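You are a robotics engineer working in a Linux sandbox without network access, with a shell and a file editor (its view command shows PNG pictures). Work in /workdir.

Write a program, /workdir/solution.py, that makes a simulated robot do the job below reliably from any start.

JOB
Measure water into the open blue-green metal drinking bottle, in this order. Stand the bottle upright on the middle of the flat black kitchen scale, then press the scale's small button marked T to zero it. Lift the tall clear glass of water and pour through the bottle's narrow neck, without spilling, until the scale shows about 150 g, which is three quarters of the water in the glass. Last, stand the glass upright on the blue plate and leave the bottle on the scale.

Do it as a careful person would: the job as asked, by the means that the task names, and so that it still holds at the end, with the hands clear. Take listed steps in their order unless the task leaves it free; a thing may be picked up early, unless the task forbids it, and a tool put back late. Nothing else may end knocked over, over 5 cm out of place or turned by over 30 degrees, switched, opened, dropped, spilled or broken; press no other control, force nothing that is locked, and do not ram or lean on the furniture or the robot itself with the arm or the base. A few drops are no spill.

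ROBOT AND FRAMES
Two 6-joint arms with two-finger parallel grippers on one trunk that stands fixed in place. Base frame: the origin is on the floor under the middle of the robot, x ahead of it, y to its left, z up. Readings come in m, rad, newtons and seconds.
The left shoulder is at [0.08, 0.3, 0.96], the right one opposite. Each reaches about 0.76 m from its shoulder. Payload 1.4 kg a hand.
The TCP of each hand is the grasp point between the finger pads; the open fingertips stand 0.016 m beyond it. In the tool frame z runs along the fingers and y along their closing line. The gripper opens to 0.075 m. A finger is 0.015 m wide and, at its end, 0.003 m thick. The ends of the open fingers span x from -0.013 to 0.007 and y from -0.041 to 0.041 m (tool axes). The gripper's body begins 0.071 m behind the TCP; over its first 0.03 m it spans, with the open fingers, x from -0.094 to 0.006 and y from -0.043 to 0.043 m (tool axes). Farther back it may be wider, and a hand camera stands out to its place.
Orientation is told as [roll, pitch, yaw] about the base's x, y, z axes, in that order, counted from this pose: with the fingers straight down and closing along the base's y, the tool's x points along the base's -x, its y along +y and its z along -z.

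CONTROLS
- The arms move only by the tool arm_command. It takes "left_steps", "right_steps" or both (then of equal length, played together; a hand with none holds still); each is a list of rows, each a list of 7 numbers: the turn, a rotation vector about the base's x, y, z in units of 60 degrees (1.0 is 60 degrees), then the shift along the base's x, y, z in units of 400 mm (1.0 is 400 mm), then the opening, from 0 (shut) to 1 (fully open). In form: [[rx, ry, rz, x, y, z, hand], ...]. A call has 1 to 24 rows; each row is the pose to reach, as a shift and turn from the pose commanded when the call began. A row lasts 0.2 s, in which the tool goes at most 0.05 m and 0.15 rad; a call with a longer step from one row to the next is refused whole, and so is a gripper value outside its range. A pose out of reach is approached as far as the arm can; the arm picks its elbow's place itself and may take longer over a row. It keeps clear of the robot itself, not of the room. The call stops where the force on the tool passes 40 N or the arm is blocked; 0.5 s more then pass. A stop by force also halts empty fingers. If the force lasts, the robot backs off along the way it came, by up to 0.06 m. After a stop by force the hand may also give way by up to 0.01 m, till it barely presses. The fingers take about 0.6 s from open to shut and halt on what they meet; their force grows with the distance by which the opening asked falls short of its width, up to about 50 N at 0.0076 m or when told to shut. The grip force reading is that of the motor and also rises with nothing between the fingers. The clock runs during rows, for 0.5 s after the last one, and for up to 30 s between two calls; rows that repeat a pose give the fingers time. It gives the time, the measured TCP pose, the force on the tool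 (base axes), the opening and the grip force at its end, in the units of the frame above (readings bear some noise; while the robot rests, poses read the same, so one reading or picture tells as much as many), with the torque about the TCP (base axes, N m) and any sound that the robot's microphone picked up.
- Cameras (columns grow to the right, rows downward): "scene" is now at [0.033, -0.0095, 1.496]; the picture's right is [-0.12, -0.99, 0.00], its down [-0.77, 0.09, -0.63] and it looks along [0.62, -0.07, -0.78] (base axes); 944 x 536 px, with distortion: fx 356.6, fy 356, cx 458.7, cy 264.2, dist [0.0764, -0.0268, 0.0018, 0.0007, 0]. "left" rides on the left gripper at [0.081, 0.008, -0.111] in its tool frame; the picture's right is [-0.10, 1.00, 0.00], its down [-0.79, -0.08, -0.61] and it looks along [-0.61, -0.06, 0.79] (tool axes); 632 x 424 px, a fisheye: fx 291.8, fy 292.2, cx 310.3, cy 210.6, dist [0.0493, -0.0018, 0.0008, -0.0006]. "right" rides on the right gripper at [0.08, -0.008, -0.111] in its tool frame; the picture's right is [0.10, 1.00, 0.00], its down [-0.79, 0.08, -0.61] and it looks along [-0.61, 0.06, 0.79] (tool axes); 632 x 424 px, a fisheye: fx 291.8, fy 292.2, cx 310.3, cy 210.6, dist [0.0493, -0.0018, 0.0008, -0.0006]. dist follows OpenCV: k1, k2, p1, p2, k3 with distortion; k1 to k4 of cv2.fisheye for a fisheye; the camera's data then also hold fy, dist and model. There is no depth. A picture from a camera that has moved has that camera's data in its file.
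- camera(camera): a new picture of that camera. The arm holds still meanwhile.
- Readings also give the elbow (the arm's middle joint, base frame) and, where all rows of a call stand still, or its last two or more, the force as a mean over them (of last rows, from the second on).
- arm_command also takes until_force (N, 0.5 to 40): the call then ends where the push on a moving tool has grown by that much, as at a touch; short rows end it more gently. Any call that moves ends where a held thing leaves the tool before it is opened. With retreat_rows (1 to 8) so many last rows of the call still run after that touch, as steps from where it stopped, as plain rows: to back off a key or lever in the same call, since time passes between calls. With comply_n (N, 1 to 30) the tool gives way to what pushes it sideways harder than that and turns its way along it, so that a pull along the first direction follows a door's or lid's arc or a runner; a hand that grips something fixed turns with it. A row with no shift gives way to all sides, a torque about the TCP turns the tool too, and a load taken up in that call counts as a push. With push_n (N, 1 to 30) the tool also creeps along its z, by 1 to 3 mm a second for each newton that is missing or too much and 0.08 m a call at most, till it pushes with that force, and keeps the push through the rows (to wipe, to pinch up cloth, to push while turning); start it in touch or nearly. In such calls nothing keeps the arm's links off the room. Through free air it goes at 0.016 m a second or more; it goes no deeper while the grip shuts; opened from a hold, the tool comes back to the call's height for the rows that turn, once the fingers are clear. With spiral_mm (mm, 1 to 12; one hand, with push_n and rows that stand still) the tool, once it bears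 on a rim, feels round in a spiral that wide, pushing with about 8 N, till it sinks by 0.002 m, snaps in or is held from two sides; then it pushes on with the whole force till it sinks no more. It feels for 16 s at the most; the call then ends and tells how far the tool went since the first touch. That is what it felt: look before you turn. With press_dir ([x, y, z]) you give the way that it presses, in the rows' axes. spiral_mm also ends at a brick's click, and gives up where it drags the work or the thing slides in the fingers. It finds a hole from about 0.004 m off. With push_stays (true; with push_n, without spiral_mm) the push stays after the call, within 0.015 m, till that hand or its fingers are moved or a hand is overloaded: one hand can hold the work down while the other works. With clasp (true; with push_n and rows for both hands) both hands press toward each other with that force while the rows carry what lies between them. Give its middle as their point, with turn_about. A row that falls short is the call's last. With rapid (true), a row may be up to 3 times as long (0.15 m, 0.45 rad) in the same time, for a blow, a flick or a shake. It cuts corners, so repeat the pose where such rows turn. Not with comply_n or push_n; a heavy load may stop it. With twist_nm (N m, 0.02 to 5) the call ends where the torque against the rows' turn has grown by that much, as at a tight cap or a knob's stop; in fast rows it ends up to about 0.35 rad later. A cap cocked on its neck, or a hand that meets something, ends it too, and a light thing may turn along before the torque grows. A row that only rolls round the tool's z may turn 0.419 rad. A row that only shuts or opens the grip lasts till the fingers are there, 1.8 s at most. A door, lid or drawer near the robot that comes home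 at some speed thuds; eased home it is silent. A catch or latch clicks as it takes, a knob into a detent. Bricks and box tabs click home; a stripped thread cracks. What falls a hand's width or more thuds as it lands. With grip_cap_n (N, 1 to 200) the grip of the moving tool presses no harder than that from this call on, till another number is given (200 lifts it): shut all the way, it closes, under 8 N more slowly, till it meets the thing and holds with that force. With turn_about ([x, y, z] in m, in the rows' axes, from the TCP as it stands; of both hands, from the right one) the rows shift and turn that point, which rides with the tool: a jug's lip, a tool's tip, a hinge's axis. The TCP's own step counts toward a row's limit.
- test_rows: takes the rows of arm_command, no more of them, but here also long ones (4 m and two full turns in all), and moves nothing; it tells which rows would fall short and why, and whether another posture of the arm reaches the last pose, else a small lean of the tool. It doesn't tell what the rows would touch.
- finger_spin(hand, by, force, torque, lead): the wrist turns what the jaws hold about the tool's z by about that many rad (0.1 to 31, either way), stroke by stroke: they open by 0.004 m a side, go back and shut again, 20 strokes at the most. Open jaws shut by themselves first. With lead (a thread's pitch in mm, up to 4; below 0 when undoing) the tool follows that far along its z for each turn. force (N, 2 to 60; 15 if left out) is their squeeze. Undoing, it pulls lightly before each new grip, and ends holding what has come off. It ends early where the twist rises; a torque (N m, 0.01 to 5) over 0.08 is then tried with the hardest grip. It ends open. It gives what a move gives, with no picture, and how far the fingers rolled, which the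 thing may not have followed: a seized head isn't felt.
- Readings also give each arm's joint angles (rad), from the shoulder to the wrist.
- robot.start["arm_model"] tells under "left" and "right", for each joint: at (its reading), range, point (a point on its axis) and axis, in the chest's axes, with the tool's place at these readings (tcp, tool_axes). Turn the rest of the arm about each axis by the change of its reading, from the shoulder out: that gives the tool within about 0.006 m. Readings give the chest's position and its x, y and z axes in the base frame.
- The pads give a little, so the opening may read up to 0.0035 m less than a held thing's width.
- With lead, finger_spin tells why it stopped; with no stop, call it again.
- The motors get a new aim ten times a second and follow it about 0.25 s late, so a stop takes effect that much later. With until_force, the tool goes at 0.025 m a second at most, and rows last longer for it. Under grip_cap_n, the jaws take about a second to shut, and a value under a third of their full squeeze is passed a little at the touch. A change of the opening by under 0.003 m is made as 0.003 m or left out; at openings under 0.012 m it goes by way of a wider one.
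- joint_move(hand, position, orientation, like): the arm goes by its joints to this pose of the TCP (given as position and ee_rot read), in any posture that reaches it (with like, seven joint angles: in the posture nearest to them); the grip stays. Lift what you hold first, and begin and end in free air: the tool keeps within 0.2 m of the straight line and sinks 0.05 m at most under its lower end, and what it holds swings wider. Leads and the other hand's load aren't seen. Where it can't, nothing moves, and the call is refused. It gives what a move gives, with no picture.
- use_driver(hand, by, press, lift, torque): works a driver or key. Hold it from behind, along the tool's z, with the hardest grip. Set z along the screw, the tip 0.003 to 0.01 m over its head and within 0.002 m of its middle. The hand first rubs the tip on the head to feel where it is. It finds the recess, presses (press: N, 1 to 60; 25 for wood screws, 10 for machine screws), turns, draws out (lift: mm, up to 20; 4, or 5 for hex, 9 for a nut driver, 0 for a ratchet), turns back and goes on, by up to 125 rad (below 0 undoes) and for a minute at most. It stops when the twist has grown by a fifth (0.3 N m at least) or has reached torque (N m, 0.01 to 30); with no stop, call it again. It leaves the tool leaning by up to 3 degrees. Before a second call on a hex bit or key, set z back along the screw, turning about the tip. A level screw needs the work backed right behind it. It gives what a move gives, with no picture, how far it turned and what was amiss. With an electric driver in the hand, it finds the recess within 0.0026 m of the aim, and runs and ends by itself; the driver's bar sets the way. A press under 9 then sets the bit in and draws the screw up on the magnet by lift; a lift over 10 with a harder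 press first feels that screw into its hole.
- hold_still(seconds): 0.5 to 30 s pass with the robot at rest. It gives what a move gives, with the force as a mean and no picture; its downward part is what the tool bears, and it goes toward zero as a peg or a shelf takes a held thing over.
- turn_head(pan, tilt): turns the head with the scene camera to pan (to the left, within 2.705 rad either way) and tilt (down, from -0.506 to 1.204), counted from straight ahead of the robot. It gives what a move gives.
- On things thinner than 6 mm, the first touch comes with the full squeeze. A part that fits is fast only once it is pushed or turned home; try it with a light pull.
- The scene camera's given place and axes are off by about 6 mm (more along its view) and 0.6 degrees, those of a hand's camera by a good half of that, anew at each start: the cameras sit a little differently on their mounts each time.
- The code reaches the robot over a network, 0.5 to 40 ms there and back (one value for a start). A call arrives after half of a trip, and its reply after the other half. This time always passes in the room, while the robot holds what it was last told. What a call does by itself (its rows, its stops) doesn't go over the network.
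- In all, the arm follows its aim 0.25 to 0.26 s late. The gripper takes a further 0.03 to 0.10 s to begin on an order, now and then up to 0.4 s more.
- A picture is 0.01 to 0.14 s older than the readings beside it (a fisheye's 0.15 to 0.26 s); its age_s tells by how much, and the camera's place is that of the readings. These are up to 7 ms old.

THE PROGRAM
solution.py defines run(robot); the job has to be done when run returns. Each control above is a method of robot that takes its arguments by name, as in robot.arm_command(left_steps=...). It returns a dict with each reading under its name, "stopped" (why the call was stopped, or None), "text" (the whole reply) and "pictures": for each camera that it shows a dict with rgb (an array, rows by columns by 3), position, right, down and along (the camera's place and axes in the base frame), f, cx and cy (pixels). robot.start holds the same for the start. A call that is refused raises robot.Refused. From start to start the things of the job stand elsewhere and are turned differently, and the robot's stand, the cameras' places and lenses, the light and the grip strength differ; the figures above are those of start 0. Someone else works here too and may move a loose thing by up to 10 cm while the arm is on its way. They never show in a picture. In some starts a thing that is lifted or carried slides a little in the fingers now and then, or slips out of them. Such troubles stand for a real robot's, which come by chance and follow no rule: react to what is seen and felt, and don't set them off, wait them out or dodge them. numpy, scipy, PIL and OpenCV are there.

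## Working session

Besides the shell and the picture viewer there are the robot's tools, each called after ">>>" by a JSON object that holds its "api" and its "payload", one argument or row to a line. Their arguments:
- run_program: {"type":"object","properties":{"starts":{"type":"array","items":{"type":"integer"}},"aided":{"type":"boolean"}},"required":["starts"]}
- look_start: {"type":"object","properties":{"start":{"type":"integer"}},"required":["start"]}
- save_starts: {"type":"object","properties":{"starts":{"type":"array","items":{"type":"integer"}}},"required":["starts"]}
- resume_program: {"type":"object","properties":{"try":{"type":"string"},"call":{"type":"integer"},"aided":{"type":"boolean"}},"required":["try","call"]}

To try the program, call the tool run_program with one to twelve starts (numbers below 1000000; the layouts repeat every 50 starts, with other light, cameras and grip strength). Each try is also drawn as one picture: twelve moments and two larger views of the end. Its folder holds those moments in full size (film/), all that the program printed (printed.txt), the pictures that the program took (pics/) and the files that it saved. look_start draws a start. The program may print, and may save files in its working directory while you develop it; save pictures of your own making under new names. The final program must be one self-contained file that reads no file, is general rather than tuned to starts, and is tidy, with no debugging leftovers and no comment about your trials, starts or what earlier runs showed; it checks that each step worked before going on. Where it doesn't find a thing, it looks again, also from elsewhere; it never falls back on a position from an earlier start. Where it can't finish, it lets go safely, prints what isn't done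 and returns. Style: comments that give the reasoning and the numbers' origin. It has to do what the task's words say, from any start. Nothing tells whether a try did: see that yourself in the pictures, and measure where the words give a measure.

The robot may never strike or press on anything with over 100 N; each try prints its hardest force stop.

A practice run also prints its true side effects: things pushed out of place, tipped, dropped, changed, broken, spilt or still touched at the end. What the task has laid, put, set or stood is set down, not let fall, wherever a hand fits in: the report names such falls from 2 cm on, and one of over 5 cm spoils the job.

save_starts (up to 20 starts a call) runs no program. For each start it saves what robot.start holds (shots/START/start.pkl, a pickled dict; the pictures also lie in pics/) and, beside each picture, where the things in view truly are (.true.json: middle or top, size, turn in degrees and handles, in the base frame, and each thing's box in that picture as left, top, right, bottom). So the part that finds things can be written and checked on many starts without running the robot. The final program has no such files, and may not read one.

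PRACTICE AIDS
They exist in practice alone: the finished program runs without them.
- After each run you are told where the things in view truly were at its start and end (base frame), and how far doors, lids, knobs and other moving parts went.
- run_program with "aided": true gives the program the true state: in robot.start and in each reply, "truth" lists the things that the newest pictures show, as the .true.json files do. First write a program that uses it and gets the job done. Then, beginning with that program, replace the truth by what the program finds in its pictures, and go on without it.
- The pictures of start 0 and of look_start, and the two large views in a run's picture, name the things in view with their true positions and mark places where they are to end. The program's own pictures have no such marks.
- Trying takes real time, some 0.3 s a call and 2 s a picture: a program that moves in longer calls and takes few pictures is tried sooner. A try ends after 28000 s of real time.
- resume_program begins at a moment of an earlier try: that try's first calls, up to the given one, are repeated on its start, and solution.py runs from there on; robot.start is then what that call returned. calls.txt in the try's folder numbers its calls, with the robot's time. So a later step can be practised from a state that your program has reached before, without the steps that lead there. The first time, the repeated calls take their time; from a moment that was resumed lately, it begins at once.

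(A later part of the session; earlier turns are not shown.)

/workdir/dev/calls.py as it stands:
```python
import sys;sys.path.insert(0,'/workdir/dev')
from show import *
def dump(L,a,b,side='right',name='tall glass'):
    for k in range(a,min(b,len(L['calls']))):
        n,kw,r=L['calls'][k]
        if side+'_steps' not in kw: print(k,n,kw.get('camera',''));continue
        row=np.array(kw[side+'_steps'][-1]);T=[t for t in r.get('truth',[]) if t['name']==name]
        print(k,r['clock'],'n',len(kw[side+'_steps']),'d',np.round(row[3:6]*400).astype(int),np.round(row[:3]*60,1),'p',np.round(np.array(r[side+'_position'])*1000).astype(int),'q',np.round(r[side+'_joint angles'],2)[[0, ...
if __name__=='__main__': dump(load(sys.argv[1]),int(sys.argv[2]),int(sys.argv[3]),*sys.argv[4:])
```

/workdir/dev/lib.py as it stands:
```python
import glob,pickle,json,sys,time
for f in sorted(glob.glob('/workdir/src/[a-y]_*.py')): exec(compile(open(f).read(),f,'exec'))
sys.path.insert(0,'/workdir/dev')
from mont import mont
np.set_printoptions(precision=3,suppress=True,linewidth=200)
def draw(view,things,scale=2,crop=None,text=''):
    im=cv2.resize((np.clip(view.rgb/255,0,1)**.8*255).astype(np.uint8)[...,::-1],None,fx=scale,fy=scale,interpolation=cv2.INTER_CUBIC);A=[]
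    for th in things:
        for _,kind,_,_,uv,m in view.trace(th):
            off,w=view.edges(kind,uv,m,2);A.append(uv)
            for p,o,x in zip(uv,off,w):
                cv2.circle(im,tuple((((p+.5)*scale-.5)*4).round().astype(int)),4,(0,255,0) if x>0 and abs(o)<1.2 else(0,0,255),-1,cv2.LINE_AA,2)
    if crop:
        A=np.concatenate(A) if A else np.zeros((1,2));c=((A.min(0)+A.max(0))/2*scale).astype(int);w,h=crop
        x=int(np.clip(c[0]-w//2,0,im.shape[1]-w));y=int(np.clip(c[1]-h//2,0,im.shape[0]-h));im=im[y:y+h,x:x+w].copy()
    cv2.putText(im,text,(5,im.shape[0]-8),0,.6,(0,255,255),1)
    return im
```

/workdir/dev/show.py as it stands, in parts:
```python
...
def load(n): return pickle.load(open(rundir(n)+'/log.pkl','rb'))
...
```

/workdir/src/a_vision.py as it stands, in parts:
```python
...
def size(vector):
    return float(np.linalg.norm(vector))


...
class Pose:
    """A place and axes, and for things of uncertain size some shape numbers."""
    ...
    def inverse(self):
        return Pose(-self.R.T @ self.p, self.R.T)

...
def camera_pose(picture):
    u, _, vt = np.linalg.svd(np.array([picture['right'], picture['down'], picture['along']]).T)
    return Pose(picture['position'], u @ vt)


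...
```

```bash
cd /workdir && python3 dev/calls.py 11s2 97 121 ; python3 dev/calls.py 11s2 152 198; python3 dev/show.py 3 0.8 11s0:14 11s0:15 11s0:19 11s0:36 11s2:28 11s2:55
```

```text
97 102.9 n 5 d [0 0 0] [0. 0. 0.] p [ 436 -271 1018] q [ 0.12 -0.4   2.65 -0.54  1.65 -0.04] F [-2  0  1] 0.0624 ([0.435, -0.269, 0.985], 0) 
98 camera right
99 104.1 n 2 d [ 0  0 20] [ 0.   0.  -0.2] p [ 434 -270 1020] q [ 0.12 -0.42  2.6  -0.43  1.65 -0.04] F [ 0 -1 -8] 0.0624 ([0.432, -0.27, 0.986], 3) 
100 105.0 n 2 d [ 1  0 20] [ 0.2 -2.  -0.2] p [ 430 -271 1021] q [ 0.12 -0.44  2.58 -0.36  1.66 -0.03] F [ 1 -2 -8] 0.0624 ([0.427, -0.271, 0.987], 5) 
101 106.1 n 2 d [ 4  0 20] [ 0.3 -3.2  0. ] p [ 434 -269 1032] q [ 0.13 -0.44  2.55 -0.35  1.66 -0.04] F [ 2  0 -3] 0.0624 ([0.431, -0.269, 0.998], 4) 
102 107.0 n 2 d [ 1 -1 15] [ 0.4 -3.2 -0. ] p [ 436 -271 1040] q [ 0.12 -0.44  2.55 -0.36  1.66 -0.04] F [ 0  2 -8] 0.0624 ([0.433, -0.269, 1.005], 2) 
103 camera scene
104 109.3 n 8 d [48 26  2] [ 0.3 -0.5 13.7] p [ 483 -246 1046] q [ 0.04 -0.22  2.41 -0.47  1.35 -0.03] F [-5  0 -6] 0.0624 ([0.479, -0.243, 1.012], 3) 
105 111.4 n 8 d [47 26  1] [-1.1 -0.4 13.7] p [ 531 -219 1052] q [ 0.01  0.02  2.19 -0.51  1.08 -0.04] F [-5  1 -5] 0.0624 ([0.525, -0.216, 1.019], 5) 
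106 113.5 n 8 d [44 23 -3] [-3.2 -0.  13.4] p [ 578 -196 1057] q [-0.01  0.26  1.9  -0.44  0.84 -0.1 ] F [-6  1 -6] 0.0624 ([0.571, -0.195, 1.024], 4) 
107 115.0 n 5 d [ 16  10 -10] [-3.9  1.8  5.8] p [ 594 -188 1050] q [-0.01  0.36  1.73 -0.27  0.74 -0.21] F [-7  1 -6] 0.0624 ([0.586, -0.191, 1.018], 2) 
108 camera right
109 117.5 n 8 d [ 5 -1 46] [-12.   -6.7  -0.7] p [ 602 -192 1078] q [ 0.02  0.36  1.52  0.07  0.81 -0.49] F [ 4  0 -8] 0.0624 ([0.598, -0.202, 1.045], 12) 
110 119.3 n 6 d [-2  2 42] [-6.5 -5.9 -2.2] p [ 603 -188 1116] q [ 0.05  0.33  1.41  0.21  0.9  -0.62] F [-2 -1 -9] 0.0624 ([0.602, -0.202, 1.083], 19) 
111 camera right
112 121.7 n 8 d [ 8 28 15] [-12.4  -5.9  -0.3] p [ 603 -161 1142] q [ 0.16  0.34  1.26  0.37  1.05 -0.84] F [-11  -2 -12] 0.0624 ([0.607, -0.18, 1.112], 33) 
113 123.5 n 6 d [11 20 -2] [-8.2 -3.6 -2.6] p [ 614 -140 1137] q [ 0.24  0.39  1.19  0.42  1.21 -0.96] F [-7 -2 -9] 0.0624 ([0.62, -0.163, 1.109], 43) 
114 124.4 n 2 d [-2 -1  3] [ 1.  -0.6 -2.1] p [ 614 -139 1137] q [ 0.25  0.39  1.19  0.42  1.25 -0.95] F [ 0 -1 -4] 0.0624 ([0.62, -0.163, 1.109], 43) 
115 camera right
116 126.9 n 8 d [ 9 42 18] [-12.4  -5.9   0.3] p [ 622  -97 1156] q [ 0.37  0.49  1.    0.51  1.42 -1.13] F [ -8  -4 -11] 0.0624 ([0.633, -0.124, 1.133], 57) 
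117 127.8 n 2 d [-1  2 -1] [-0.8  0.4 -2.4] p [ 622  -95 1157] q [ 0.39  0.51  0.95  0.55  1.48 -1.13] F [ -7  -4 -10] 0.0624 ([0.632, -0.123, 1.134], 58) 
118 128.5 n 1 d [-1  1 -1] [ 0.8  0.1 -0.8] p [ 623  -94 1157] q [ 0.4   0.51  0.96  0.54  1.49 -1.12] F [-5 -2 -8] 0.0624 ([0.632, -0.122, 1.135], 58) 
119 camera right
120 129.8 n 2 d [ 1 -2  2] [-2.5 -0.1  0.3] p [ 622  -95 1157] q [ 0.4   0.52  0.94  0.57  1.5  -1.15] F [-13  -5 -14] 0.0624 ([0.631, -0.124, 1.135], 59) 
152 camera left
153 152.2 n 1 d [ 0  1 -5] [-1.   0.2 -0.2] p [ 617  -93 1177] q [ 0.47  0.5   0.95  0.56  1.72 -1.48] F [12  6  4] 0.0624 ([0.632, -0.126, 1.166], 82) 
154 camera left
155 camera right
156 camera left
157 camera left
158 158.1 n 15 d [  2  -5 -20] [23.7 10.1  0.2] p [ 616  -97 1158] q [ 0.4   0.5   0.95  0.58  1.52 -1.1 ] F [ 2  1 -2] 0.0624 ([0.623, -0.123, 1.135], 57) 
159 159.2 n 3 d [ 4 -2 -2] [2.  0.1 3.4] p [ 620  -99 1154] q [ 0.37  0.5   0.97  0.55  1.43 -1.09] F [4 2 0] 0.0624 ([0.628, -0.124, 1.13], 55) 
160 162.5 n 14 d [-18 -75 -15] [22.2  9.7  0.8] p [ 602 -177 1143] q [ 0.13  0.32  1.29  0.37  1.08 -0.76] F [ 6  1 -1] 0.0624 ([0.603, -0.193, 1.112], 30) 
161 163.7 n 3 d [ 3  1 -3] [-0.7  0.6  3.7] p [ 601 -177 1153] q [ 0.11  0.33  1.24  0.4   1.   -0.79] F [-6 -2 -7] 0.0624 ([0.603, -0.192, 1.123], 30) 
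162 167.3 n 15 d [ -4  -2 -29] [22.8 12.   0.6] p [ 600 -177 1124] q [ 0.04  0.34  1.43  0.09  0.82 -0.32] F [-4 -1 -5] 0.0624 ([0.594, -0.182, 1.091], 5) 
163 168.4 n 3 d [-3 -2 -4] [3.8 2.3 1.6] p [ 597 -179 1126] q [ 0.01  0.33  1.46  0.03  0.76 -0.25] F [2 0 0] 0.0624 ([0.59, -0.182, 1.093], 2) 
164 camera left
165 camera scene
166 171.1 n 8 d [ 36 -18 -18] [  0.1   0.4 -13.7] p [ 628 -201 1104] q [ 0.03  0.37  1.48 -0.04  1.01 -0.19] F [ 4 -1  0] 0.0624 ([0.622, -0.205, 1.07], 3) 
167 173.2 n 8 d [ 37 -16 -16] [  0.2  -0.6 -13.7] p [ 664 -217 1077] q [ 0.07  0.46  1.45 -0.12  1.28 -0.15] F [-6  0 -5] 0.0624 ([0.66, -0.223, 1.043], 5) 
168 175.4 n 8 d [ 36 -16  -8] [  1.4  -2.4 -13.5] p [ 700 -233 1066] q [ 0.11  0.58  1.35 -0.18  1.55 -0.11] F [-8 -1 -4] 0.0624 ([0.698, -0.238, 1.031], 4) 
169 176.5 n 3 d [10 -4  1] [ 2.1 -2.4 -3.8] p [ 711 -237 1064] q [ 0.12  0.62  1.33 -0.24  1.62 -0.07] F [-12  -2  -6] 0.0624 ([0.711, -0.242, 1.03], 1) 
170 camera right
171 camera scene
172 177.7 n 1 d [-1  0 -6] [ 0.6 -0.6  0.5] p [ 713 -236 1066] q [ 0.11  0.62  1.35 -0.29  1.61 -0.07] F [ 2  0 -1] 0.0624 ([0.714, -0.24, 1.032], 2) 
173 178.4 n 1 d [-3 -1 -6] [0.  1.1 0.3] p [ 710 -236 1054] q [ 0.11  0.62  1.38 -0.29  1.61 -0.07] F [ 2  0 -5] 0.0624 ([0.71, -0.239, 1.019], 1) 
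174 179.1 n 1 d [ 0 -1 -6] [ 0.  -0.3 -0.1] p [ 709 -235 1051] q [ 0.11  0.62  1.39 -0.3   1.61 -0.07] F [4 0 1] 0.0624 ([0.71, -0.239, 1.017], 1) 
175 179.8 n 1 d [ 1 -2 -6] [ 0.1 -0.1 -0.2] p [ 709 -237 1049] q [ 0.11  0.62  1.4  -0.32  1.61 -0.07] F [ 2  1 -2] 0.0624 ([0.709, -0.239, 1.014], 1) 
176 180.6 n 1 d [ 1  1 -6] [-0.   0.2  0. ] p [ 710 -237 1044] q [ 0.11  0.62  1.42 -0.34  1.61 -0.07] F [-1  0 -2] 0.0624 ([0.71, -0.239, 1.011], 1) 
177 181.3 n 1 d [ 0  0 -6] [-0.   0.4  0. ] p [ 709 -237 1039] q [ 0.11  0.62  1.43 -0.35  1.61 -0.07] F [2 1 0] 0.0624 ([0.709, -0.239, 1.005], 1) 
178 182.0 n 1 d [ 1  0 -6] [-0. -0.  0.] p [ 709 -237 1032] q [ 0.11  0.63  1.44 -0.38  1.61 -0.07] F [-1  0 -1] 0.0624 ([0.709, -0.239, 0.998], 1) 
179 182.7 n 1 d [ 1  0 -6] [-0.  -0.1  0.1] p [ 710 -237 1026] q [ 0.11  0.64  1.45 -0.39  1.61 -0.07] F [1 0 0] 0.0624 ([0.71, -0.239, 0.992], 1) 
180 183.4 n 1 d [ 0  0 -6] [-0.  -0.1  0.1] p [ 711 -237 1025] q [ 0.11  0.65  1.46 -0.42  1.61 -0.06] F [0 1 2] 0.0624 ([0.712, -0.239, 0.992], 1) 
181 184.2 n 1 d [-1  0 -6] [-0.2  0.9  0.1] p [ 711 -236 1026] q [ 0.11  0.65  1.47 -0.44  1.61 -0.06] F [-8  0 -2] 0.0624 ([0.712, -0.239, 0.992], 2) 
182 184.9 n 1 d [ 0  0 -6] [-0.  0.  0.] p [ 712 -236 1026] q [ 0.11  0.65  1.47 -0.45  1.61 -0.06] F [0 0 1] 0.0624 ([0.713, -0.239, 0.992], 2) 
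183 185.6 n 1 d [ 0  0 -6] [-0.  0.  0.] p [ 712 -236 1026] q [ 0.11  0.65  1.48 -0.48  1.61 -0.06] F [0 0 2] 0.0624 ([0.714, -0.239, 0.993], 3) 
184 187.3 n 5 d [0 0 0] [0. 0. 0.] p [ 714 -236 1035] q [ 0.11  0.65  1.48 -0.52  1.61 -0.06] F [-1  0  2] 0.0749 ([0.718, -0.239, 0.991], 0) 
185 188.9 n 5 d [-49  -3  10] [0. 0. 0.] p [ 669 -239 1038] q [ 0.11  0.48  1.74 -0.6   1.61 -0.06] F [ 5  1 -1] 0.0749 ([0.718, -0.239, 0.991], 0) 
186 190.4 n 5 d [-48  -3  13] [ 0.  -0.1 -0.2] p [ 621 -243 1053] q [ 0.12  0.3   1.94 -0.62  1.61 -0.06] F [5 0 0] 0.0749 ([0.718, -0.239, 0.991], 0) 
187 191.5 n 3 d [-27  -1   6] [ 0.1 -0.  -0.2] p [ 594 -245 1061] q [ 0.12  0.19  2.05 -0.63  1.62 -0.06] F [6 1 0] 0.0749 ([0.718, -0.239, 0.991], 0) 
188 194.4 n 12 d [-276 -116   22] [  3.3  18.1 -24.1] p [ 317 -360 1086] q [-0.08 -0.87  2.36  0.45  1.83  0.04] F [ 2  2 -4] 0.0749 ([0.718, -0.239, 0.991], 0) 
189 195.6 n 3 d [-57 -27   2] [ 0.5  3.6 -6.4] p [ 263 -386 1088] q [-0.26 -1.    2.31  0.67  1.77  0.02] F [ 1  2 -2] 0.0749 ([0.718, -0.239, 0.991], 0) 
190 arm_command 
191 arm_command 
192 arm_command 
193 arm_command 
194 arm_command 
195 arm_command 
196 turn_head 
197 camera scene
```

View /workdir/pics/m.png

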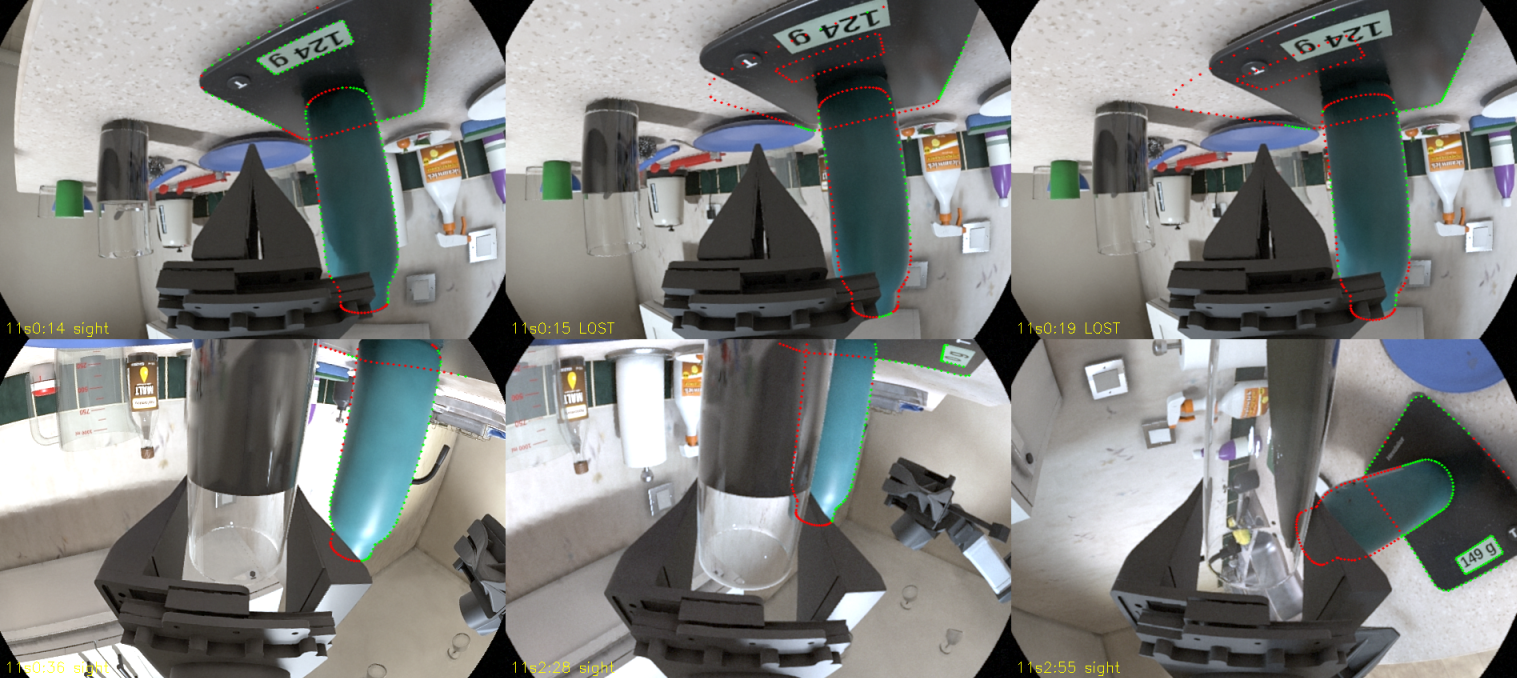

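```bash
cd /workdir && cat dev/kin.py | head -50; python3 - <<'EOF'
import sys;sys.path.insert(0,'dev')
from show import *
for run in('11s0','11s2'):
    L=load(run);last=L['calls'][0][2];st={};o=[]
    for k,(n,kw,r) in enumerate(L['calls']):
        if 'left_position' in r: last=r
        if n=='camera' and kw['camera']!='scene':
            s=kw['camera'];P=Pose(last[s+'_position'],Rotation.from_euler('xyz',last[s+'_ee_rot']).as_matrix()@np.diag([-1,1,-1]));C=camera_pose(r['pictures'][s])
            st.setdefault(s,P.inverse()*C);d=((C*st[s].inverse()).p-P.p)*1000
            if size(d)>.8:o.append(f'{k}{s[0]}{d.round(1)}')
    print(run,*o)
print([ (k,v) for k,v in r['pictures']['scene'].items() if k!='rgb'])
print(L['calls'][0][2]['arm_model']['right'])
L=load('11s0');print(L['calls'][138][2]['text'][-900:])
EOF
```

```text
import numpy as np, pickle
from scipy.spatial.transform import Rotation as Rot
R0=np.diag([-1.,1,-1])
def rv(v): return Rot.from_rotvec(v).as_matrix()
def logr(R): return Rot.from_matrix(R).as_rotvec()
def att(yaw,down,roll=0):
    return Rot.from_euler('ZYX',[yaw,down,roll]).as_matrix()@np.array([[0,0,1.],[0,1,0],[-1,0,0]])
class Kin:
    def __init__(s,m,chest):
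        s.q0=np.array(m['at']);s.rng=np.array(m['range']);s.pt=np.array(m['point'])+chest;s.ax=np.array(m['axis'])
        s.tcp=np.array(m['tcp'])+chest;s.R=np.array(m['tool_axes']).T
    def fk(s,q):
        R=np.eye(3);t=np.zeros(3);P=[];A=[]
        for i in range(7):
            P.append(R@s.pt[i]+t);A.append(R@s.ax[i])
            Ri=rv(s.ax[i]*(q[i]-s.q0[i]));t=t+R@(s.pt[i]-Ri@s.pt[i]);R=R@Ri
        return R@s.tcp+t,R@s.R,np.array(P),np.array(A)
    def ik(s,p,R,q=None):
        q=(s.q0 if q is None else q).copy()
        for it in range(60):
            pp,RR,P,A=s.fk(q)
            e=np.r_[p-pp,0.3*logr(R@RR.T)]
            if np.linalg.norm(e)<1e-4:break
            J=np.vstack([np.cross(A,pp-P).T,0.3*A.T])
            d=J.T@np.linalg.solve(J@J.T+1e-4*np.eye(6),e)
            d*=min(1,0.4/np.abs(d).max())
            q=np.clip(q+d,s.rng[:,0],s.rng[:,1])
        m=np.minimum(q-s.rng[:,0],s.rng[:,1]-q);m[2]=9
        return q,np.linalg.norm(e),m
if __name__=='__main__':
    st=pickle.load(open('shots/0/start.pkl','rb'))
    K={h:Kin(st['arm_model'][h],np.array(st['chest position'])) for h in('left','right')}
    k=K['right']
    np.set_printoptions(precision=2,suppress=True,linewidth=200)
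    print(np.linalg.norm(k.pt[3]-k.pt[1]),np.linalg.norm(k.pt[4]-k.pt[3]),k.pt[5]-k.pt[4],k.tcp-k.pt[4])
    for z in (0.99,1.05,1.10,1.15):
      print('z',z)
      for dn in (0,10,20,30,45,60,75):
        ok=[r for r in np.arange(0.15,0.82,0.01) if (lambda o:o[1]<1e-3 and o[2].min()>0.05)(k.ik(np.array([0.06+r,-0.3,z]),att(0,np.radians(dn))))]
        print(dn,np.round([min(ok),max(ok)],2))
11s0 13l[ 0.1 -0.6  1.1] 74l[-0.2  0.2 -4. ] 98l[-0.6 -1.5 -0.4] 111l[-0.3 -0.4  1.4] 112l[-0.3 -0.4  1.4] 124r[0.  0.8 0. ] 136r[0.2 1.2 0.6] 174r[ 0.9  0.4 -0. ] 197r[0.4 0.7 0.1] 241r[ 0.7  0.5 -0.1] 245r[0.5 0.7 0.2] 257r[ 0.6  0.9 -0.3] 296r[0.7 0.7 0.1] 300r[0.7 0.4 0.1] 304r[0.7 0.5 0.1] 318r[0.6 0.8 1. ] 323r[ 0.8  0.7 -0.2] 419l[-0.5 -0.8 -0.3] 420l[-0.5 -0.8 -0.3] 424r[ 0.6  0.9 -0.8] 427r[ 0.7  0.4 -0.3] 466l[-0.7 -0.8 -0.2] 467l[-0.7 -0.8 -0.2] 537r[0.9 0.4 0. ] 567l[-0.4 -1.2 -0.3] 568l[-0.3 -0.8 -0.3] 575r[0.6 0.7 0.1] 581r[ 0.9  0.1 -0. ]
11s2 87r[0.9 0.4 0.1] 90r[1.2 0.1 0.4] 92r[0.8 0.1 0.3] 94r[1.  0.1 0.6] 98r[0.9 0.1 0.3] 108r[1.2 1.  0.8] 111r[1.4 1.  1. ] 115r[1.2 1.7 0.9] 119r[0.7 1.9 1.5] 138r[0.9 2.1 1.7] 145r[0.6 2.3 0.9] 150r[0.6 2.1 0.9] 155r[ 1.   2.1 -0.5] 170r[1.3 0.7 1.4]
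[('position', array([0.039, 0.   , 1.504])), ('right', array([ 0.001, -1.   ,  0.   ])), ('down', array([-0.717, -0.001, -0.698])), ('along', array([ 0.698,  0.001, -0.717])), ('f', 333.3), ('cx', 458.7), ('cy', 264.2), ('fy', 332.7), ('dist', array([ 0.076, -0.027,  0.002,  0.001,  0.   ])), ('model', 'radial'), ('age_s', 0.032)]
{'at': [-0.26983, 0.12723, 0.0, 2.07921, 0.93201, 1.57848, -0.28047], 'range': [[-2.58309, 3.01942], [-1.53589, 2.05949], [0.0, 0.0], [0.03491, 3.05433], [-1.53589, 1.53589], [0.03491, 3.10669], [-2.05949, 2.05949]], 'point': [[0.06, -0.3, -0.0409], [0.0793, -0.3053, 0.0], [0.0793, -0.3053, 0.0], [0.1116, -0.3142, 0.2619], [0.3359, -0.3763, 0.1647], [0.3742, -0.3869, 0.0908], [0.3362, -0.3767, 0.0554]], 'axis': [[0.0, 0.0, 1.0], [0.2666, 0.9638, 0.0], [0.0, 0.0, 0.0], [0.2666, 0.9638, 0.0], [0.2666, 0.9638, 0.0], [-0.9638, 0.2666, -0.0032], [0.0011, -0.0082, -1.0]], 'slides': [False, False, False, False, False, False, False], 'tcp': [0.2923, -0.3782, -0.0756], 'tool_axes': [[-0.9999, -0.0105, -0.001], [-0.0105, 0.9999, -0.0082], [0.0011, -0.0082, -1.0]]}
t_position: [0.558, 0.0665, 1.0933]
left_ee_rot: [-1.332, -0.028, 0.66]
left_contact_force: [-0.3, 0.3, 0.5]
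left_moment: [-0.04, 0.0, 0.0]
left_opening: 0.0
left_grip_force: 38.9
left_joint angles: [0.182, 0.398, 0.0, 1.599, -0.11, 0.873, 1.335]
left_elbow: [0.18, 0.2779, 1.2033]
right_position: [0.6933, -0.1011, 1.0851]
right_ee_rot: [-0.957, -1.154, 1.494]
right_contact_force: [1.7, -0.1, -2.5]
right_moment: [0.09, -0.11, 0.01]
right_opening: 0.0619
right_grip_force: 50.0
right_joint angles: [0.276, 0.691, 0.0, 1.045, 0.075, 1.358, -0.4]
right_elbow: [0.2412, -0.2491, 1.163]
right joints allow a turn about the tool's z of: [2.443, -1.571]
chest position: [0.0001, -0.0001, 0.96]
chest axes: [[1.0, 0.0, -0.0001], [0.0, 1.0, 0.0], [0.0001, 0.0, 1.0]]
head pan, tilt: [0.0, 0.799]
stops so far: 1
stopped in row 6 (right hand): the arm was blocked; the commanded pose is now the measured one
```

```bash
cd /workdir && ls && wc -l src/*.py && cat src/a_vision.py
```

```text
build.py
dev
pics
runs
shots
solution.py
src
start0
tab.py
tab2.py
  256 src/a_vision.py
  202 src/b_things.py
   50 src/c_display.py
  167 src/d_arm.py
  369 src/f_job.py
   62 src/z_dev.py
 1106 total
"""Weigh 150 g of water from a glass into a bottle.

The left hand stands the bottle on the scale, zeroes the scale and then watches the pour; the right
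hand pours and stands the glass on the blue plate. The motors misread a hand's place by about a
centimetre, so every exact move is steered by fitting known outlines to the cameras' pictures.
Lengths are in m, angles in rad, and everything is in the base frame unless a comment says otherwise.
"""
import contextlib
import copy
import functools
import itertools
import time

import cv2
import numpy as np
from scipy.spatial.transform import Rotation

X, Y, UP = np.eye(3)
DEG = np.pi / 180
COUNTER = 0.91  # standard height of a kitchen worktop; touch gives the last millimetres


class Trouble(Exception):
    """A step did not work out."""


# ---------------------------------------------------------------- geometry

def turn(vector):
    return cv2.Rodrigues(np.asarray(vector, float))[0]


def unturn(matrix):
    return Rotation.from_matrix(matrix).as_rotvec()


def size(vector):
    return float(np.linalg.norm(vector))


def unit(v):
    return v / (np.linalg.norm(v, axis=-1, keepdims=True) + 1e-12)


def ramp(x, zero, one):
    return np.clip((x - zero) / (one - zero), 0, 1)


def heading(angle):
    return np.stack([np.cos(angle), np.sin(angle), np.zeros_like(angle)], -1)


def bearing(v):
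    return np.arctan2(v[..., 1], v[..., 0])


def attitude(yaw, down, roll=0.0):
    """Tool axes for fingers that point along yaw and down; unrolled, the camera hangs below."""
    return turn(yaw * UP) @ turn(down * Y) @ turn(roll * X) @ turn(90 * DEG * Y)


class Pose:
    """A place and axes, and for things of uncertain size some shape numbers."""

    def __init__(self, p=(0, 0, 0), R=np.eye(3)):
        self.p, self.R, self.shape = np.array(p, float), np.array(R, float), np.zeros(0)

    def __mul__(self, other):
        return Pose(self.point(other.p), self.R @ other.R)

    def inverse(self):
        return Pose(-self.R.T @ self.p, self.R.T)

    def point(self, local):
        return np.asarray(local) @ self.R.T + self.p

    def shifted(self, by):
        return Pose(self.p + by, self.R)

    def become(self, other):
        self.p, self.R = other.p.copy(), other.R.copy()

    def nudge(self, d):
        self.p, self.R, self.shape = self.p + d[:3], turn(d[3:6]) @ self.R, self.shape + d[6:]

    @property
    def tilt(self):
        return np.arccos(np.clip(self.R[2, 2], -1, 1))


# ---------------------------------------------------------------- pictures

def sample(image, uv):
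    """The image's values at the pixels uv, which may have any shape."""
    flat = uv.astype(np.float32).reshape(-1, 2)
    grid = np.pad(flat, ((0, -len(flat) % 512), (0, 0))).reshape(-1, 512, 2)
    out = cv2.remap(image, grid, None, cv2.INTER_LINEAR, borderMode=cv2.BORDER_REPLICATE)
    return out.reshape((-1,) + image.shape[2:])[:len(flat)].reshape(uv.shape[:-1] + image.shape[2:])


def camera_pose(picture):
    u, _, vt = np.linalg.svd(np.array([picture['right'], picture['down'], picture['along']]).T)
    return Pose(picture['position'], u @ vt)


class View(Pose):
    """A picture. Its pose is that of the camera's carrier; mount leads from there to the lens."""

    def __init__(self, picture, carrier=None, mount=Pose()):
        carrier = carrier or camera_pose(picture)
        super().__init__(carrier.p, carrier.R)
        self.mount = mount
        self.focal = np.array([picture['f'], picture.get('fy', picture['f'])])
        self.centre = np.array([picture['cx'], picture['cy']])
        self.dist, self.fisheye = picture['dist'], picture['model'] == 'fisheye'
        # Worktop and walls fill the brighter part of every picture: scaling them to one grey
        # takes out the light's strength and the camera's colour cast.
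        rgb = picture['rgb'].astype(np.float32)
        grey = rgb.mean(2)
        low, high = np.percentile(grey, [65, 92])
        self.rgb = (rgb * 180 / np.median(rgb[(grey >= low) & (grey <= high)], 0)).astype(np.float32)
        r, g, b = np.moveaxis(cv2.GaussianBlur(self.rgb, (0, 0), 0.8), 2, 0)
        grey, total = (r + g + b) / 3, r + g + b + 40  # the 40 keeps dark grain from passing as colour
        self.maps = {'teal': ramp((np.minimum(g, b) - r) / total, 0.04, 0.10) * ramp(g / (b + 1), 0.66, 0.74),
                     'blue': ramp((b - g) / total, 0.06, 0.12) * ramp(b, 50, 80),
                     'dark': ramp(grey, 135, 55),
                     'light': ramp(grey, 70, 120)}
        self.usable = np.ones(grey.shape, np.float32)
        cv2.rectangle(self.usable, (0, 0), grey.shape[::-1], 0, 8)
        if self.fisheye:  # its corners are black
            v, u = np.indices(grey.shape)
            self.usable[np.hypot(u - self.centre[0], v - self.centre[1]) > 318] = 0

    @property
    def lens(self):
        return self * self.mount

    def project(self, points):
        """Pixels of points, by OpenCV's two lens models."""
        x, y, z = np.moveaxis(self.lens.inverse().point(points), -1, 0)
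        k = self.dist
        if self.fisheye:
            r = np.hypot(x, y) + 1e-12
            t = np.minimum(np.arctan2(r, z), 1.5)
            gain = t * np.polyval([k[3], k[2], k[1], k[0], 1], t * t) / r
            return np.stack([x * gain, y * gain], -1) * self.focal + self.centre
        x, y = x / np.maximum(z, 1e-3), y / np.maximum(z, 1e-3)
        r2 = np.minimum(x * x + y * y, 3)
        gain = np.polyval([k[4], k[1], k[0], 1], r2)
        return np.stack([x * gain + 2 * k[2] * x * y + k[3] * (r2 + 2 * x * x),
                         y * gain + 2 * k[3] * x * y + k[2] * (r2 + 2 * y * y)], -1) * self.focal + self.centre

    def trace(self, thing):
        """Each visible part of a thing's outline: number, colour, point numbers, points, pixels, normals."""
        eye = thing.inverse().point(self.lens.p)
        for part, (colour, (points, tangents, outward, shown)) in enumerate(thing.outline(eye)):
            points = thing.point(points)
            uv = self.project(points)
            along, out = (self.project(points + 1e-4 * d @ thing.R.T) - uv for d in (tangents, outward))
            normals = unit(along[:, ::-1] * [1, -1])
            normals *= np.where((out * normals).sum(1) < 0, -1, 1)[:, None]
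            keep = np.flatnonzero(shown & (sample(self.usable, uv) > 0.9))
            if len(keep):
                yield part, colour, keep, points[keep], uv[keep], normals[keep]

    def edges(self, colour, uv, normals, reach):
        """Offset and weight of the best edge within reach pixels along each normal."""
        line = uv[:, None] + normals[:, None] * np.arange(-reach - 3, reach + 4)[:, None]
        across = normals[:, None, ::-1] * [-1, 1]
        rgb = sum(sample(self.rgb, line + k * across) for k in (-1, 0, 1)) / 3
        if colour == 'line':  # a thin line that is darker than both its sides
            g = np.log(rgb.mean(-1) + 20)
            sharp = np.maximum(0, (g[:, :-4] + g[:, 4:]) / 2 - g[:, 2:-2])
            score = ramp(np.minimum(g[:, :-4], g[:, 4:]) - g[:, 2:-2], 0.02, 0.25)[:, 1:-1] + 0.1 * sharp[:, 1:-1]
        else:  # a sharp step with the colour inside and not outside
            sharp = np.linalg.norm(rgb[:, 3:-1] - rgb[:, 1:-3], axis=-1)
            m = sample(self.maps[colour], line)
            step = 0.75 * (m[:, :-6] + m[:, 1:-5] - m[:, 5:-1] - m[:, 6:])
            score = np.clip(step, 0, 1) * 1.3 * sharp[:, 1:-1] / (sharp[:, 1:-1] + 25)
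        score = score * ((sharp[:, 1:-1] >= sharp[:, :-2]) & (sharp[:, 1:-1] >= sharp[:, 2:]))
        steps = np.arange(-reach, reach + 1)
        row, best = np.arange(len(uv)), np.argmax(score * (1 - 0.4 * (steps / reach) ** 2), 1)
        a, b, c = (sharp[row, best + k] for k in range(3))
        offset = steps[best] + np.clip(0.5 * (c - a) / np.maximum(2 * b - a - c, 1e-6), -0.5, 0.5)
        weight = np.minimum(score[row, best], 1) * (sample(self.usable, uv + normals * offset[:, None]) > 0.9)
        return offset, np.where(weight > 0.15, weight, 0)

    def contrast(self, colour, inside, outside):
        """How well pairs of pixels straddle a border of this colour, from 0 to 1."""
        step = sample(self.maps[colour], inside) - sample(self.maps[colour], outside)
        return np.maximum(step, 0) * sample(self.usable, inside) * sample(self.usable, outside)

    def aim(self, things, span):
        """Turn the view about its lens, by up to span pixels, till the outlines meet most borders."""
        shifts = grid(span, span, 2)[:, :2]
        score = np.zeros(len(shifts))
        for thing in things:
            for _, colour, _, _, uv, normals in self.trace(thing):
                if colour in self.maps:
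                    at = uv + shifts[:, None]
                    score += self.contrast(colour, at - 4 * normals, at + 4 * normals).sum(1)
        du, dv = shifts[np.argmax(score * (1 - 0.15 * (shifts ** 2).sum(1) / span ** 2))] / self.focal
        self.become(self.lens * Pose(R=turn([dv, -du, 0])) * self.mount.inverse())

    def hide(self, points):
        """Leave out what lies behind the convex body with these corners."""
        hull = cv2.convexHull(np.round(self.project(points)).astype(np.int32))
        cv2.fillConvexPoly(self.usable, hull, 0)


def grid(half_x, half_y, step):
    x, y = np.meshgrid(*(np.arange(-half, half + step / 2, step) for half in (half_x, half_y)))
    return np.stack([x.ravel(), y.ravel(), np.zeros(x.size)], -1)


def fit(pairs, slack, reaches=(10, 7, 5, 4, 3, 2, 2)):
    """Move views and things till the outlines of the (view, thing) pairs lie on the pictures' edges.

    slack gives, for each that may move, how unsure its place, turn and shape are. This is a robust
    Gauss-Newton fit that looks for edges within fewer and fewer pixels. It returns for each pair the
    share of the outline that was found.
    """
    sigma = np.concatenate(list(slack.values()))
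    first = dict(zip(slack, np.cumsum([0] + [len(s) for s in slack.values()])))
    moved = np.zeros(len(sigma))
    for reach in reaches:
        rows = []
        for number, (view, thing) in enumerate(pairs):
            for part, colour, keep, points, uv, normals in view.trace(thing):
                slope = np.stack([((view.project(points + 1e-5 * e) - uv) * normals).sum(1) / 1e-5
                                  for e in (X, Y, UP)], 1)
                jacobian = np.zeros((len(points), len(sigma)))
                for body, sign in ((view, -1), (thing, 1)):
                    if body in slack:
                        jacobian[:, first[body]:first[body] + 6] = sign * np.c_[slope, np.cross(points - body.p, slope)]
                for k in range(len(slack.get(thing, ())) - 6):
                    thing.shape[k] += 1e-6
                    changed = thing.outline(thing.inverse().point(view.lens.p))[part][1][0][keep]
                    thing.shape[k] -= 1e-6
                    jacobian[:, first[thing] + 6 + k] = ((thing.point(changed) - points) * slope).sum(1) / 1e-6
                rows.append((jacobian * sigma, *view.edges(colour, uv, normals, reach), np.full(len(uv), number)))
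        if not rows:
            return [0.0] * len(pairs)
        jacobian, offset, weight, owner = map(np.concatenate, zip(*rows))
        step = np.zeros(len(sigma))
        for width in (1, 0.5, 0.3, 0.2):  # edges that the rest disagrees with count less and less
            w = weight / (1 + ((offset - jacobian @ step) / max(0.6, width * reach)) ** 2) ** 2
            step = np.linalg.solve(jacobian.T @ (jacobian * w[:, None]) + np.eye(len(sigma)),
                                   jacobian.T @ (w * offset) - moved)
        moved += step
        for body, s in slack.items():
            body.nudge(np.pad((step * sigma)[first[body]:first[body] + len(s)], (0, 6 + len(body.shape) - len(s))))
    found = (weight > 0) & (np.abs(offset - jacobian @ step) < 1.2)
    return [found[owner == number].sum() / max(20, (owner == number).sum()) for number in range(len(pairs))]
```

```bash
cd /workdir && cat src/b_things.py
```

```text
# ---------------------------------------------------------------- the things' outlines
# An outline is a list of (colour, [points, tangents, outward directions, shown]) in the thing's own
# frame, for an eye in that frame. The sizes were measured on the things themselves.

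CORNERS = np.array([(1, 1, 0), (-1, 1, 0), (-1, -1, 0), (1, -1, 0)])


def joined(pieces):
    return [np.concatenate(column) for column in zip(*pieces)]


def stroke(a, b, outward, count, shown=True):
    share = (np.arange(count)[:, None] + 0.5) / count
    return a + (b - a) * share, np.tile(unit(b - a), (count, 1)), np.tile(outward, (count, 1)), np.full(count, shown)


def polygon(corners, step):
    """The border of a level polygon whose corners run anticlockwise."""
    corners = np.array(corners)
    return joined(stroke(a, b, np.cross(unit(b - a), UP), max(1, round(size(b - a) / step)))
                  for a, b in zip(corners, np.roll(corners, -1, 0)))


def circle(radius, height, count):
    out = heading((np.arange(count) + 0.5) * 2 * np.pi / count)
    return radius * out + height * UP, np.cross(UP, out), out, np.ones(count, bool)


def lathe(profile, eye, counts):
    """The silhouette of a turned shape; profile runs (radius, height) from the foot's middle to the top's."""
    profile = np.array(profile)
    run = np.diff(profile, axis=0)
    normal = unit(run[:, ::-1] * [1, -1])
    pieces = []
    for k, count in enumerate(counts, 1):  # where the line of sight grazes each cone
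        (radius, height), (nr, nh) = profile[k], normal[k]
        cosine = (nr * radius - nh * (eye[2] - height)) / (nr * np.hypot(*eye[:2]) + 1e-12)
        for side in (-1, 1):
            plane = np.array([heading(bearing(eye) + side * np.arccos(np.clip(cosine, -1, 1))), UP])
            pieces.append(stroke(profile[k] @ plane, profile[k + 1] @ plane, normal[k] @ plane, count, abs(cosine) < 1))
    for k in range(1, len(run)):  # where a convex rim has one face toward the eye and one away
        points, tangents, out, _ = circle(*profile[k], 48)
        faces = [nr * out + nh * UP for nr, nh in normal[k - 1:k + 1]]
        seen = [((eye - points) * face).sum(1) > 0 for face in faces]
        convex = run[k - 1, 0] * run[k, 1] > run[k - 1, 1] * run[k, 0]
        pieces.append((points, tangents, faces[0] + faces[1], (seen[0] != seen[1]) & convex))
    return joined(pieces)


class Thing(Pose):
    """Something on the worktop; its origin is the middle of its foot."""
    yaws = ()  # turns worth trying in a search; none for round things
    slack = [0.01, 0.01, 0, 0, 0, 0]  # how far a fit may move it while it stands

    def scan(self, view, middle, half):
        """Spots round the middle, and at each the best yaw and how well the outline meets borders."""
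        spots, eye = middle + grid(*half, 0.01), view.lens.p
        parts = [(colour, points[shown][::2], unit(outward[shown][::2]))
                 for colour, (points, _, outward, shown) in self.outline(eye - middle)]
        best, best_yaw = np.zeros(len(spots)), np.zeros(len(spots))
        # A round thing's silhouette turns with the line of sight.
        for yaw in self.yaws or [bearing(spots - eye) - bearing(middle - eye)]:
            ahead = np.broadcast_to(heading(yaw), spots.shape)[:, None]
            left = np.cross(UP, ahead)
            score = 0
            for colour, points, outward in parts:
                pair = [view.project(spots[:, None] + q[:, :1] * ahead + q[:, 1:2] * left + q[:, 2:] * UP)
                        for q in (points - 0.008 * outward, points + 0.008 * outward)]
                score = score + view.contrast(colour, *pair).mean(1)
            best, best_yaw = np.maximum(score, best), np.where(score > best, yaw, best_yaw)
        return spots, best_yaw, best

    def search(self, view, middle, half):
        """The share of outline found at the best place within half (along x and y) of the middle, and a twin there."""
        spots, yaws, score = self.scan(view, middle, half)
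        trials = []
        for _ in range(5):
            k = np.argmax(score)
            score[np.linalg.norm(spots - spots[k], axis=1) < 0.025] = -1
            trial = type(self)(spots[k], turn(yaws[k] * UP))
            trial.shape = self.shape.copy()
            trials.append((fit([(view, trial)], {trial: trial.slack}, (7, 5, 4, 3, 2, 2))[0], trial))
        share, best = max(trials, key=lambda trial: trial[0])
        self.dbg = sorted(round(float(t[0]), 2) for t in trials if size(t[1].p - best.p) > .02 or t[1] is best)[::-1][:2]  #DBG
        return share, best

    def locate(self, view, middle, half):
        """Go to the place that a search finds. Tells whether there is one."""
        share, twin = self.search(view, middle, half)
        if share >= self.least:
            self.become(twin)
            self.shape = twin.shape
        return share >= self.least

    def bears(self, thing, within):
        """Whether the thing stands that near to this one's seat."""
        return size(thing.p - self.point(self.seat)) < within


class Bottle(Thing):
    name, radius, height, least = 'bottle', 0.0337, 0.195, 0.45
    grip_height = 0.12  # on the straight body, above the centre of mass

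    def outline(self, eye):
        profile = [(0, 0), (0.030, 0), (0.032, 0.0025), (0.0337, 0.008), (0.0336, 0.149), (0.031, 0.1633),
                   (0.0269, 0.1715), (0.0228, 0.1776), (0.0223, self.height), (0, self.height)]
        return [('teal', lathe(profile, eye, (1, 1, 24, 2, 2, 1, 3)))]


class Glass(Thing):
    """Clear glass hardly shows. The water in it looks dark, and from above the rim is a thin line."""
    name, radius, height, least = 'glass', 0.031, 0.15, 0.55
    grip_height = 0.106  # just high enough for the camera under the hand to clear the worktop
    floor, bore = 0.014, 0.029
    slack = Thing.slack + [0.01]

    def __init__(self, *pose):
        super().__init__(*pose)
        self.shape = np.array([0.09])  # the water's level; this one is 200 ml

    def outline(self, eye):
        level = self.shape[0]
        if eye[2] < 0.3:
            shear = np.array([X, Y, np.r_[-self.R[2, :2] / self.R[2, 2], 1]])  # keeps the surface level in a tilted glass
            points, tangents, out, shown = lathe([(0, self.floor), (0.0285, self.floor), (0.0292, level), (0, level)],
                                                 np.linalg.solve(shear, eye), (20,))
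            return [('dark', (points @ shear.T, tangents @ shear.T, out, shown))]
        # From above, the water's sides merge with its shadow; the far edge of its surface stays clear.
        points, tangents, out, _ = circle(0.0292, level, 40)
        return [('dark', (points, tangents, out, out @ unit(eye * [1, 1, 0]) < 0.1)),
                ('line', circle(self.radius, self.height, 48))]

    def scan(self, view, middle, half):
        """Seen in the plane of its rim, the glass is a thin dark circle, with dark water under it."""
        step = 0.002
        spots = middle + grid(*half, step)
        plane = sample(view.rgb.mean(2), view.project(spots + self.height * UP))
        plane = np.log(plane + 20).reshape(-1, round(2 * half[0] / step) + 1)
        score = 0
        for x, y, _ in circle(1 / step, 0, 32)[0]:
            inner, on, outer = (cv2.warpAffine(plane, np.array([[1, 0, -r * x], [0, 1, -r * y]]), plane.shape[::-1],
                                               borderMode=cv2.BORDER_REPLICATE)
                                for r in self.radius + np.array([-0.004, 0, 0.004]))
            score = score + ramp(np.minimum(inner, outer) - on, 0, 0.08)
        water = sum(sample(view.maps['dark'], view.project(spots + self.shape[0] * share * UP)) for share in (0.4, 0.9))
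        return spots, np.zeros(len(spots)), score.ravel() * np.minimum(water, 1)

    def slide(self, view):
        """How far along its axis the water line shows from where it should."""
        offsets = np.arange(-0.03, 0.012, 0.0005)
        _, colour, _, points, _, normals = next(view.trace(self))
        line = np.abs((points - self.point(self.shape[0] * UP))[:, 2]) < 0.0005
        uv = view.project(points[line] + offsets[:, None, None] * self.R[:, 2])
        score = view.contrast(colour, uv - 2 * normals[line], uv + 2 * normals[line]).mean(1)
        self.dbg = round(float(score.max()), 2), round(offsets[np.argmax(score)] * 1000, 1)  #DBG
        return offsets[np.argmax(score)] if score.max() > 0.25 else 0


class Plate(Thing):
    name, radius, height, least = 'blue plate', 0.0997, 0.02, 0.45
    seat = np.array([0, 0, 0.006])

    def outline(self, eye):
        return [('blue', circle(self.radius, self.height, 48))]


class Scale(Thing):
    """Its x runs from the display to the far end."""
    name, radius, height, least = 'scale', 0.11, 0.018, 0.45
    yaws = tuple(np.arange(-40, 41, 8) * DEG)
    slack = [0.01, 0.01, 0, 0, 0, 0.1]
    seat = np.array([0.018, 0, 0.018])  # the middle of the pan
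    button = np.array([-0.086, -0.055, 0.021])
    display = np.array([-0.086, 0, 0.0185])

    def outline(self, eye):
        corners = [sign * [0.089, 0.0647, 0] + 0.02 * heading((k + share) * np.pi / 2) + self.height * UP
                   for k, sign in enumerate(CORNERS) for share in np.linspace(0, 1, 5)]
        body = polygon(corners, 0.008)
        body[0][((eye - body[0]) * body[2]).sum(1) > 0, 2] = 0.012  # on the near side the deck's lower edge shows
        return [('dark', body), ('light', polygon(self.display + CORNERS * [0.0125, 0.0304, 0], 0.004))]


class Fingers(Pose):
    """The fingers' dark outline in the tool frame."""

    def __init__(self, opening):
        super().__init__()
        self.opening = opening

    def outline(self, eye):
        # Up the inner edge, over the tip and down the outer edge; y counts from the pad.
        edge = np.array([(-0.0405, 0, -0.035), (-0.0109, 0, 0.0094), (-0.0001, 0, 0.017), (0.0035, 0.0014, 0.017),
                         (0.0066, 0.0021, 0.0111), (0.0073, 0.0059, -0.014), (0.0079, 0.016, -0.0393)])
        pieces = []
        for side in (-1, 1):
            q = (edge + self.opening / 2 * Y) * [1, side, 1]
            outward = [-side * Y] * 2 + [X + UP] + [side * Y] * 3
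            pieces += map(stroke, q[:-1], q[1:], outward, (10, 4, 1, 3, 5, 10))
        return [('dark', joined(pieces))]
```

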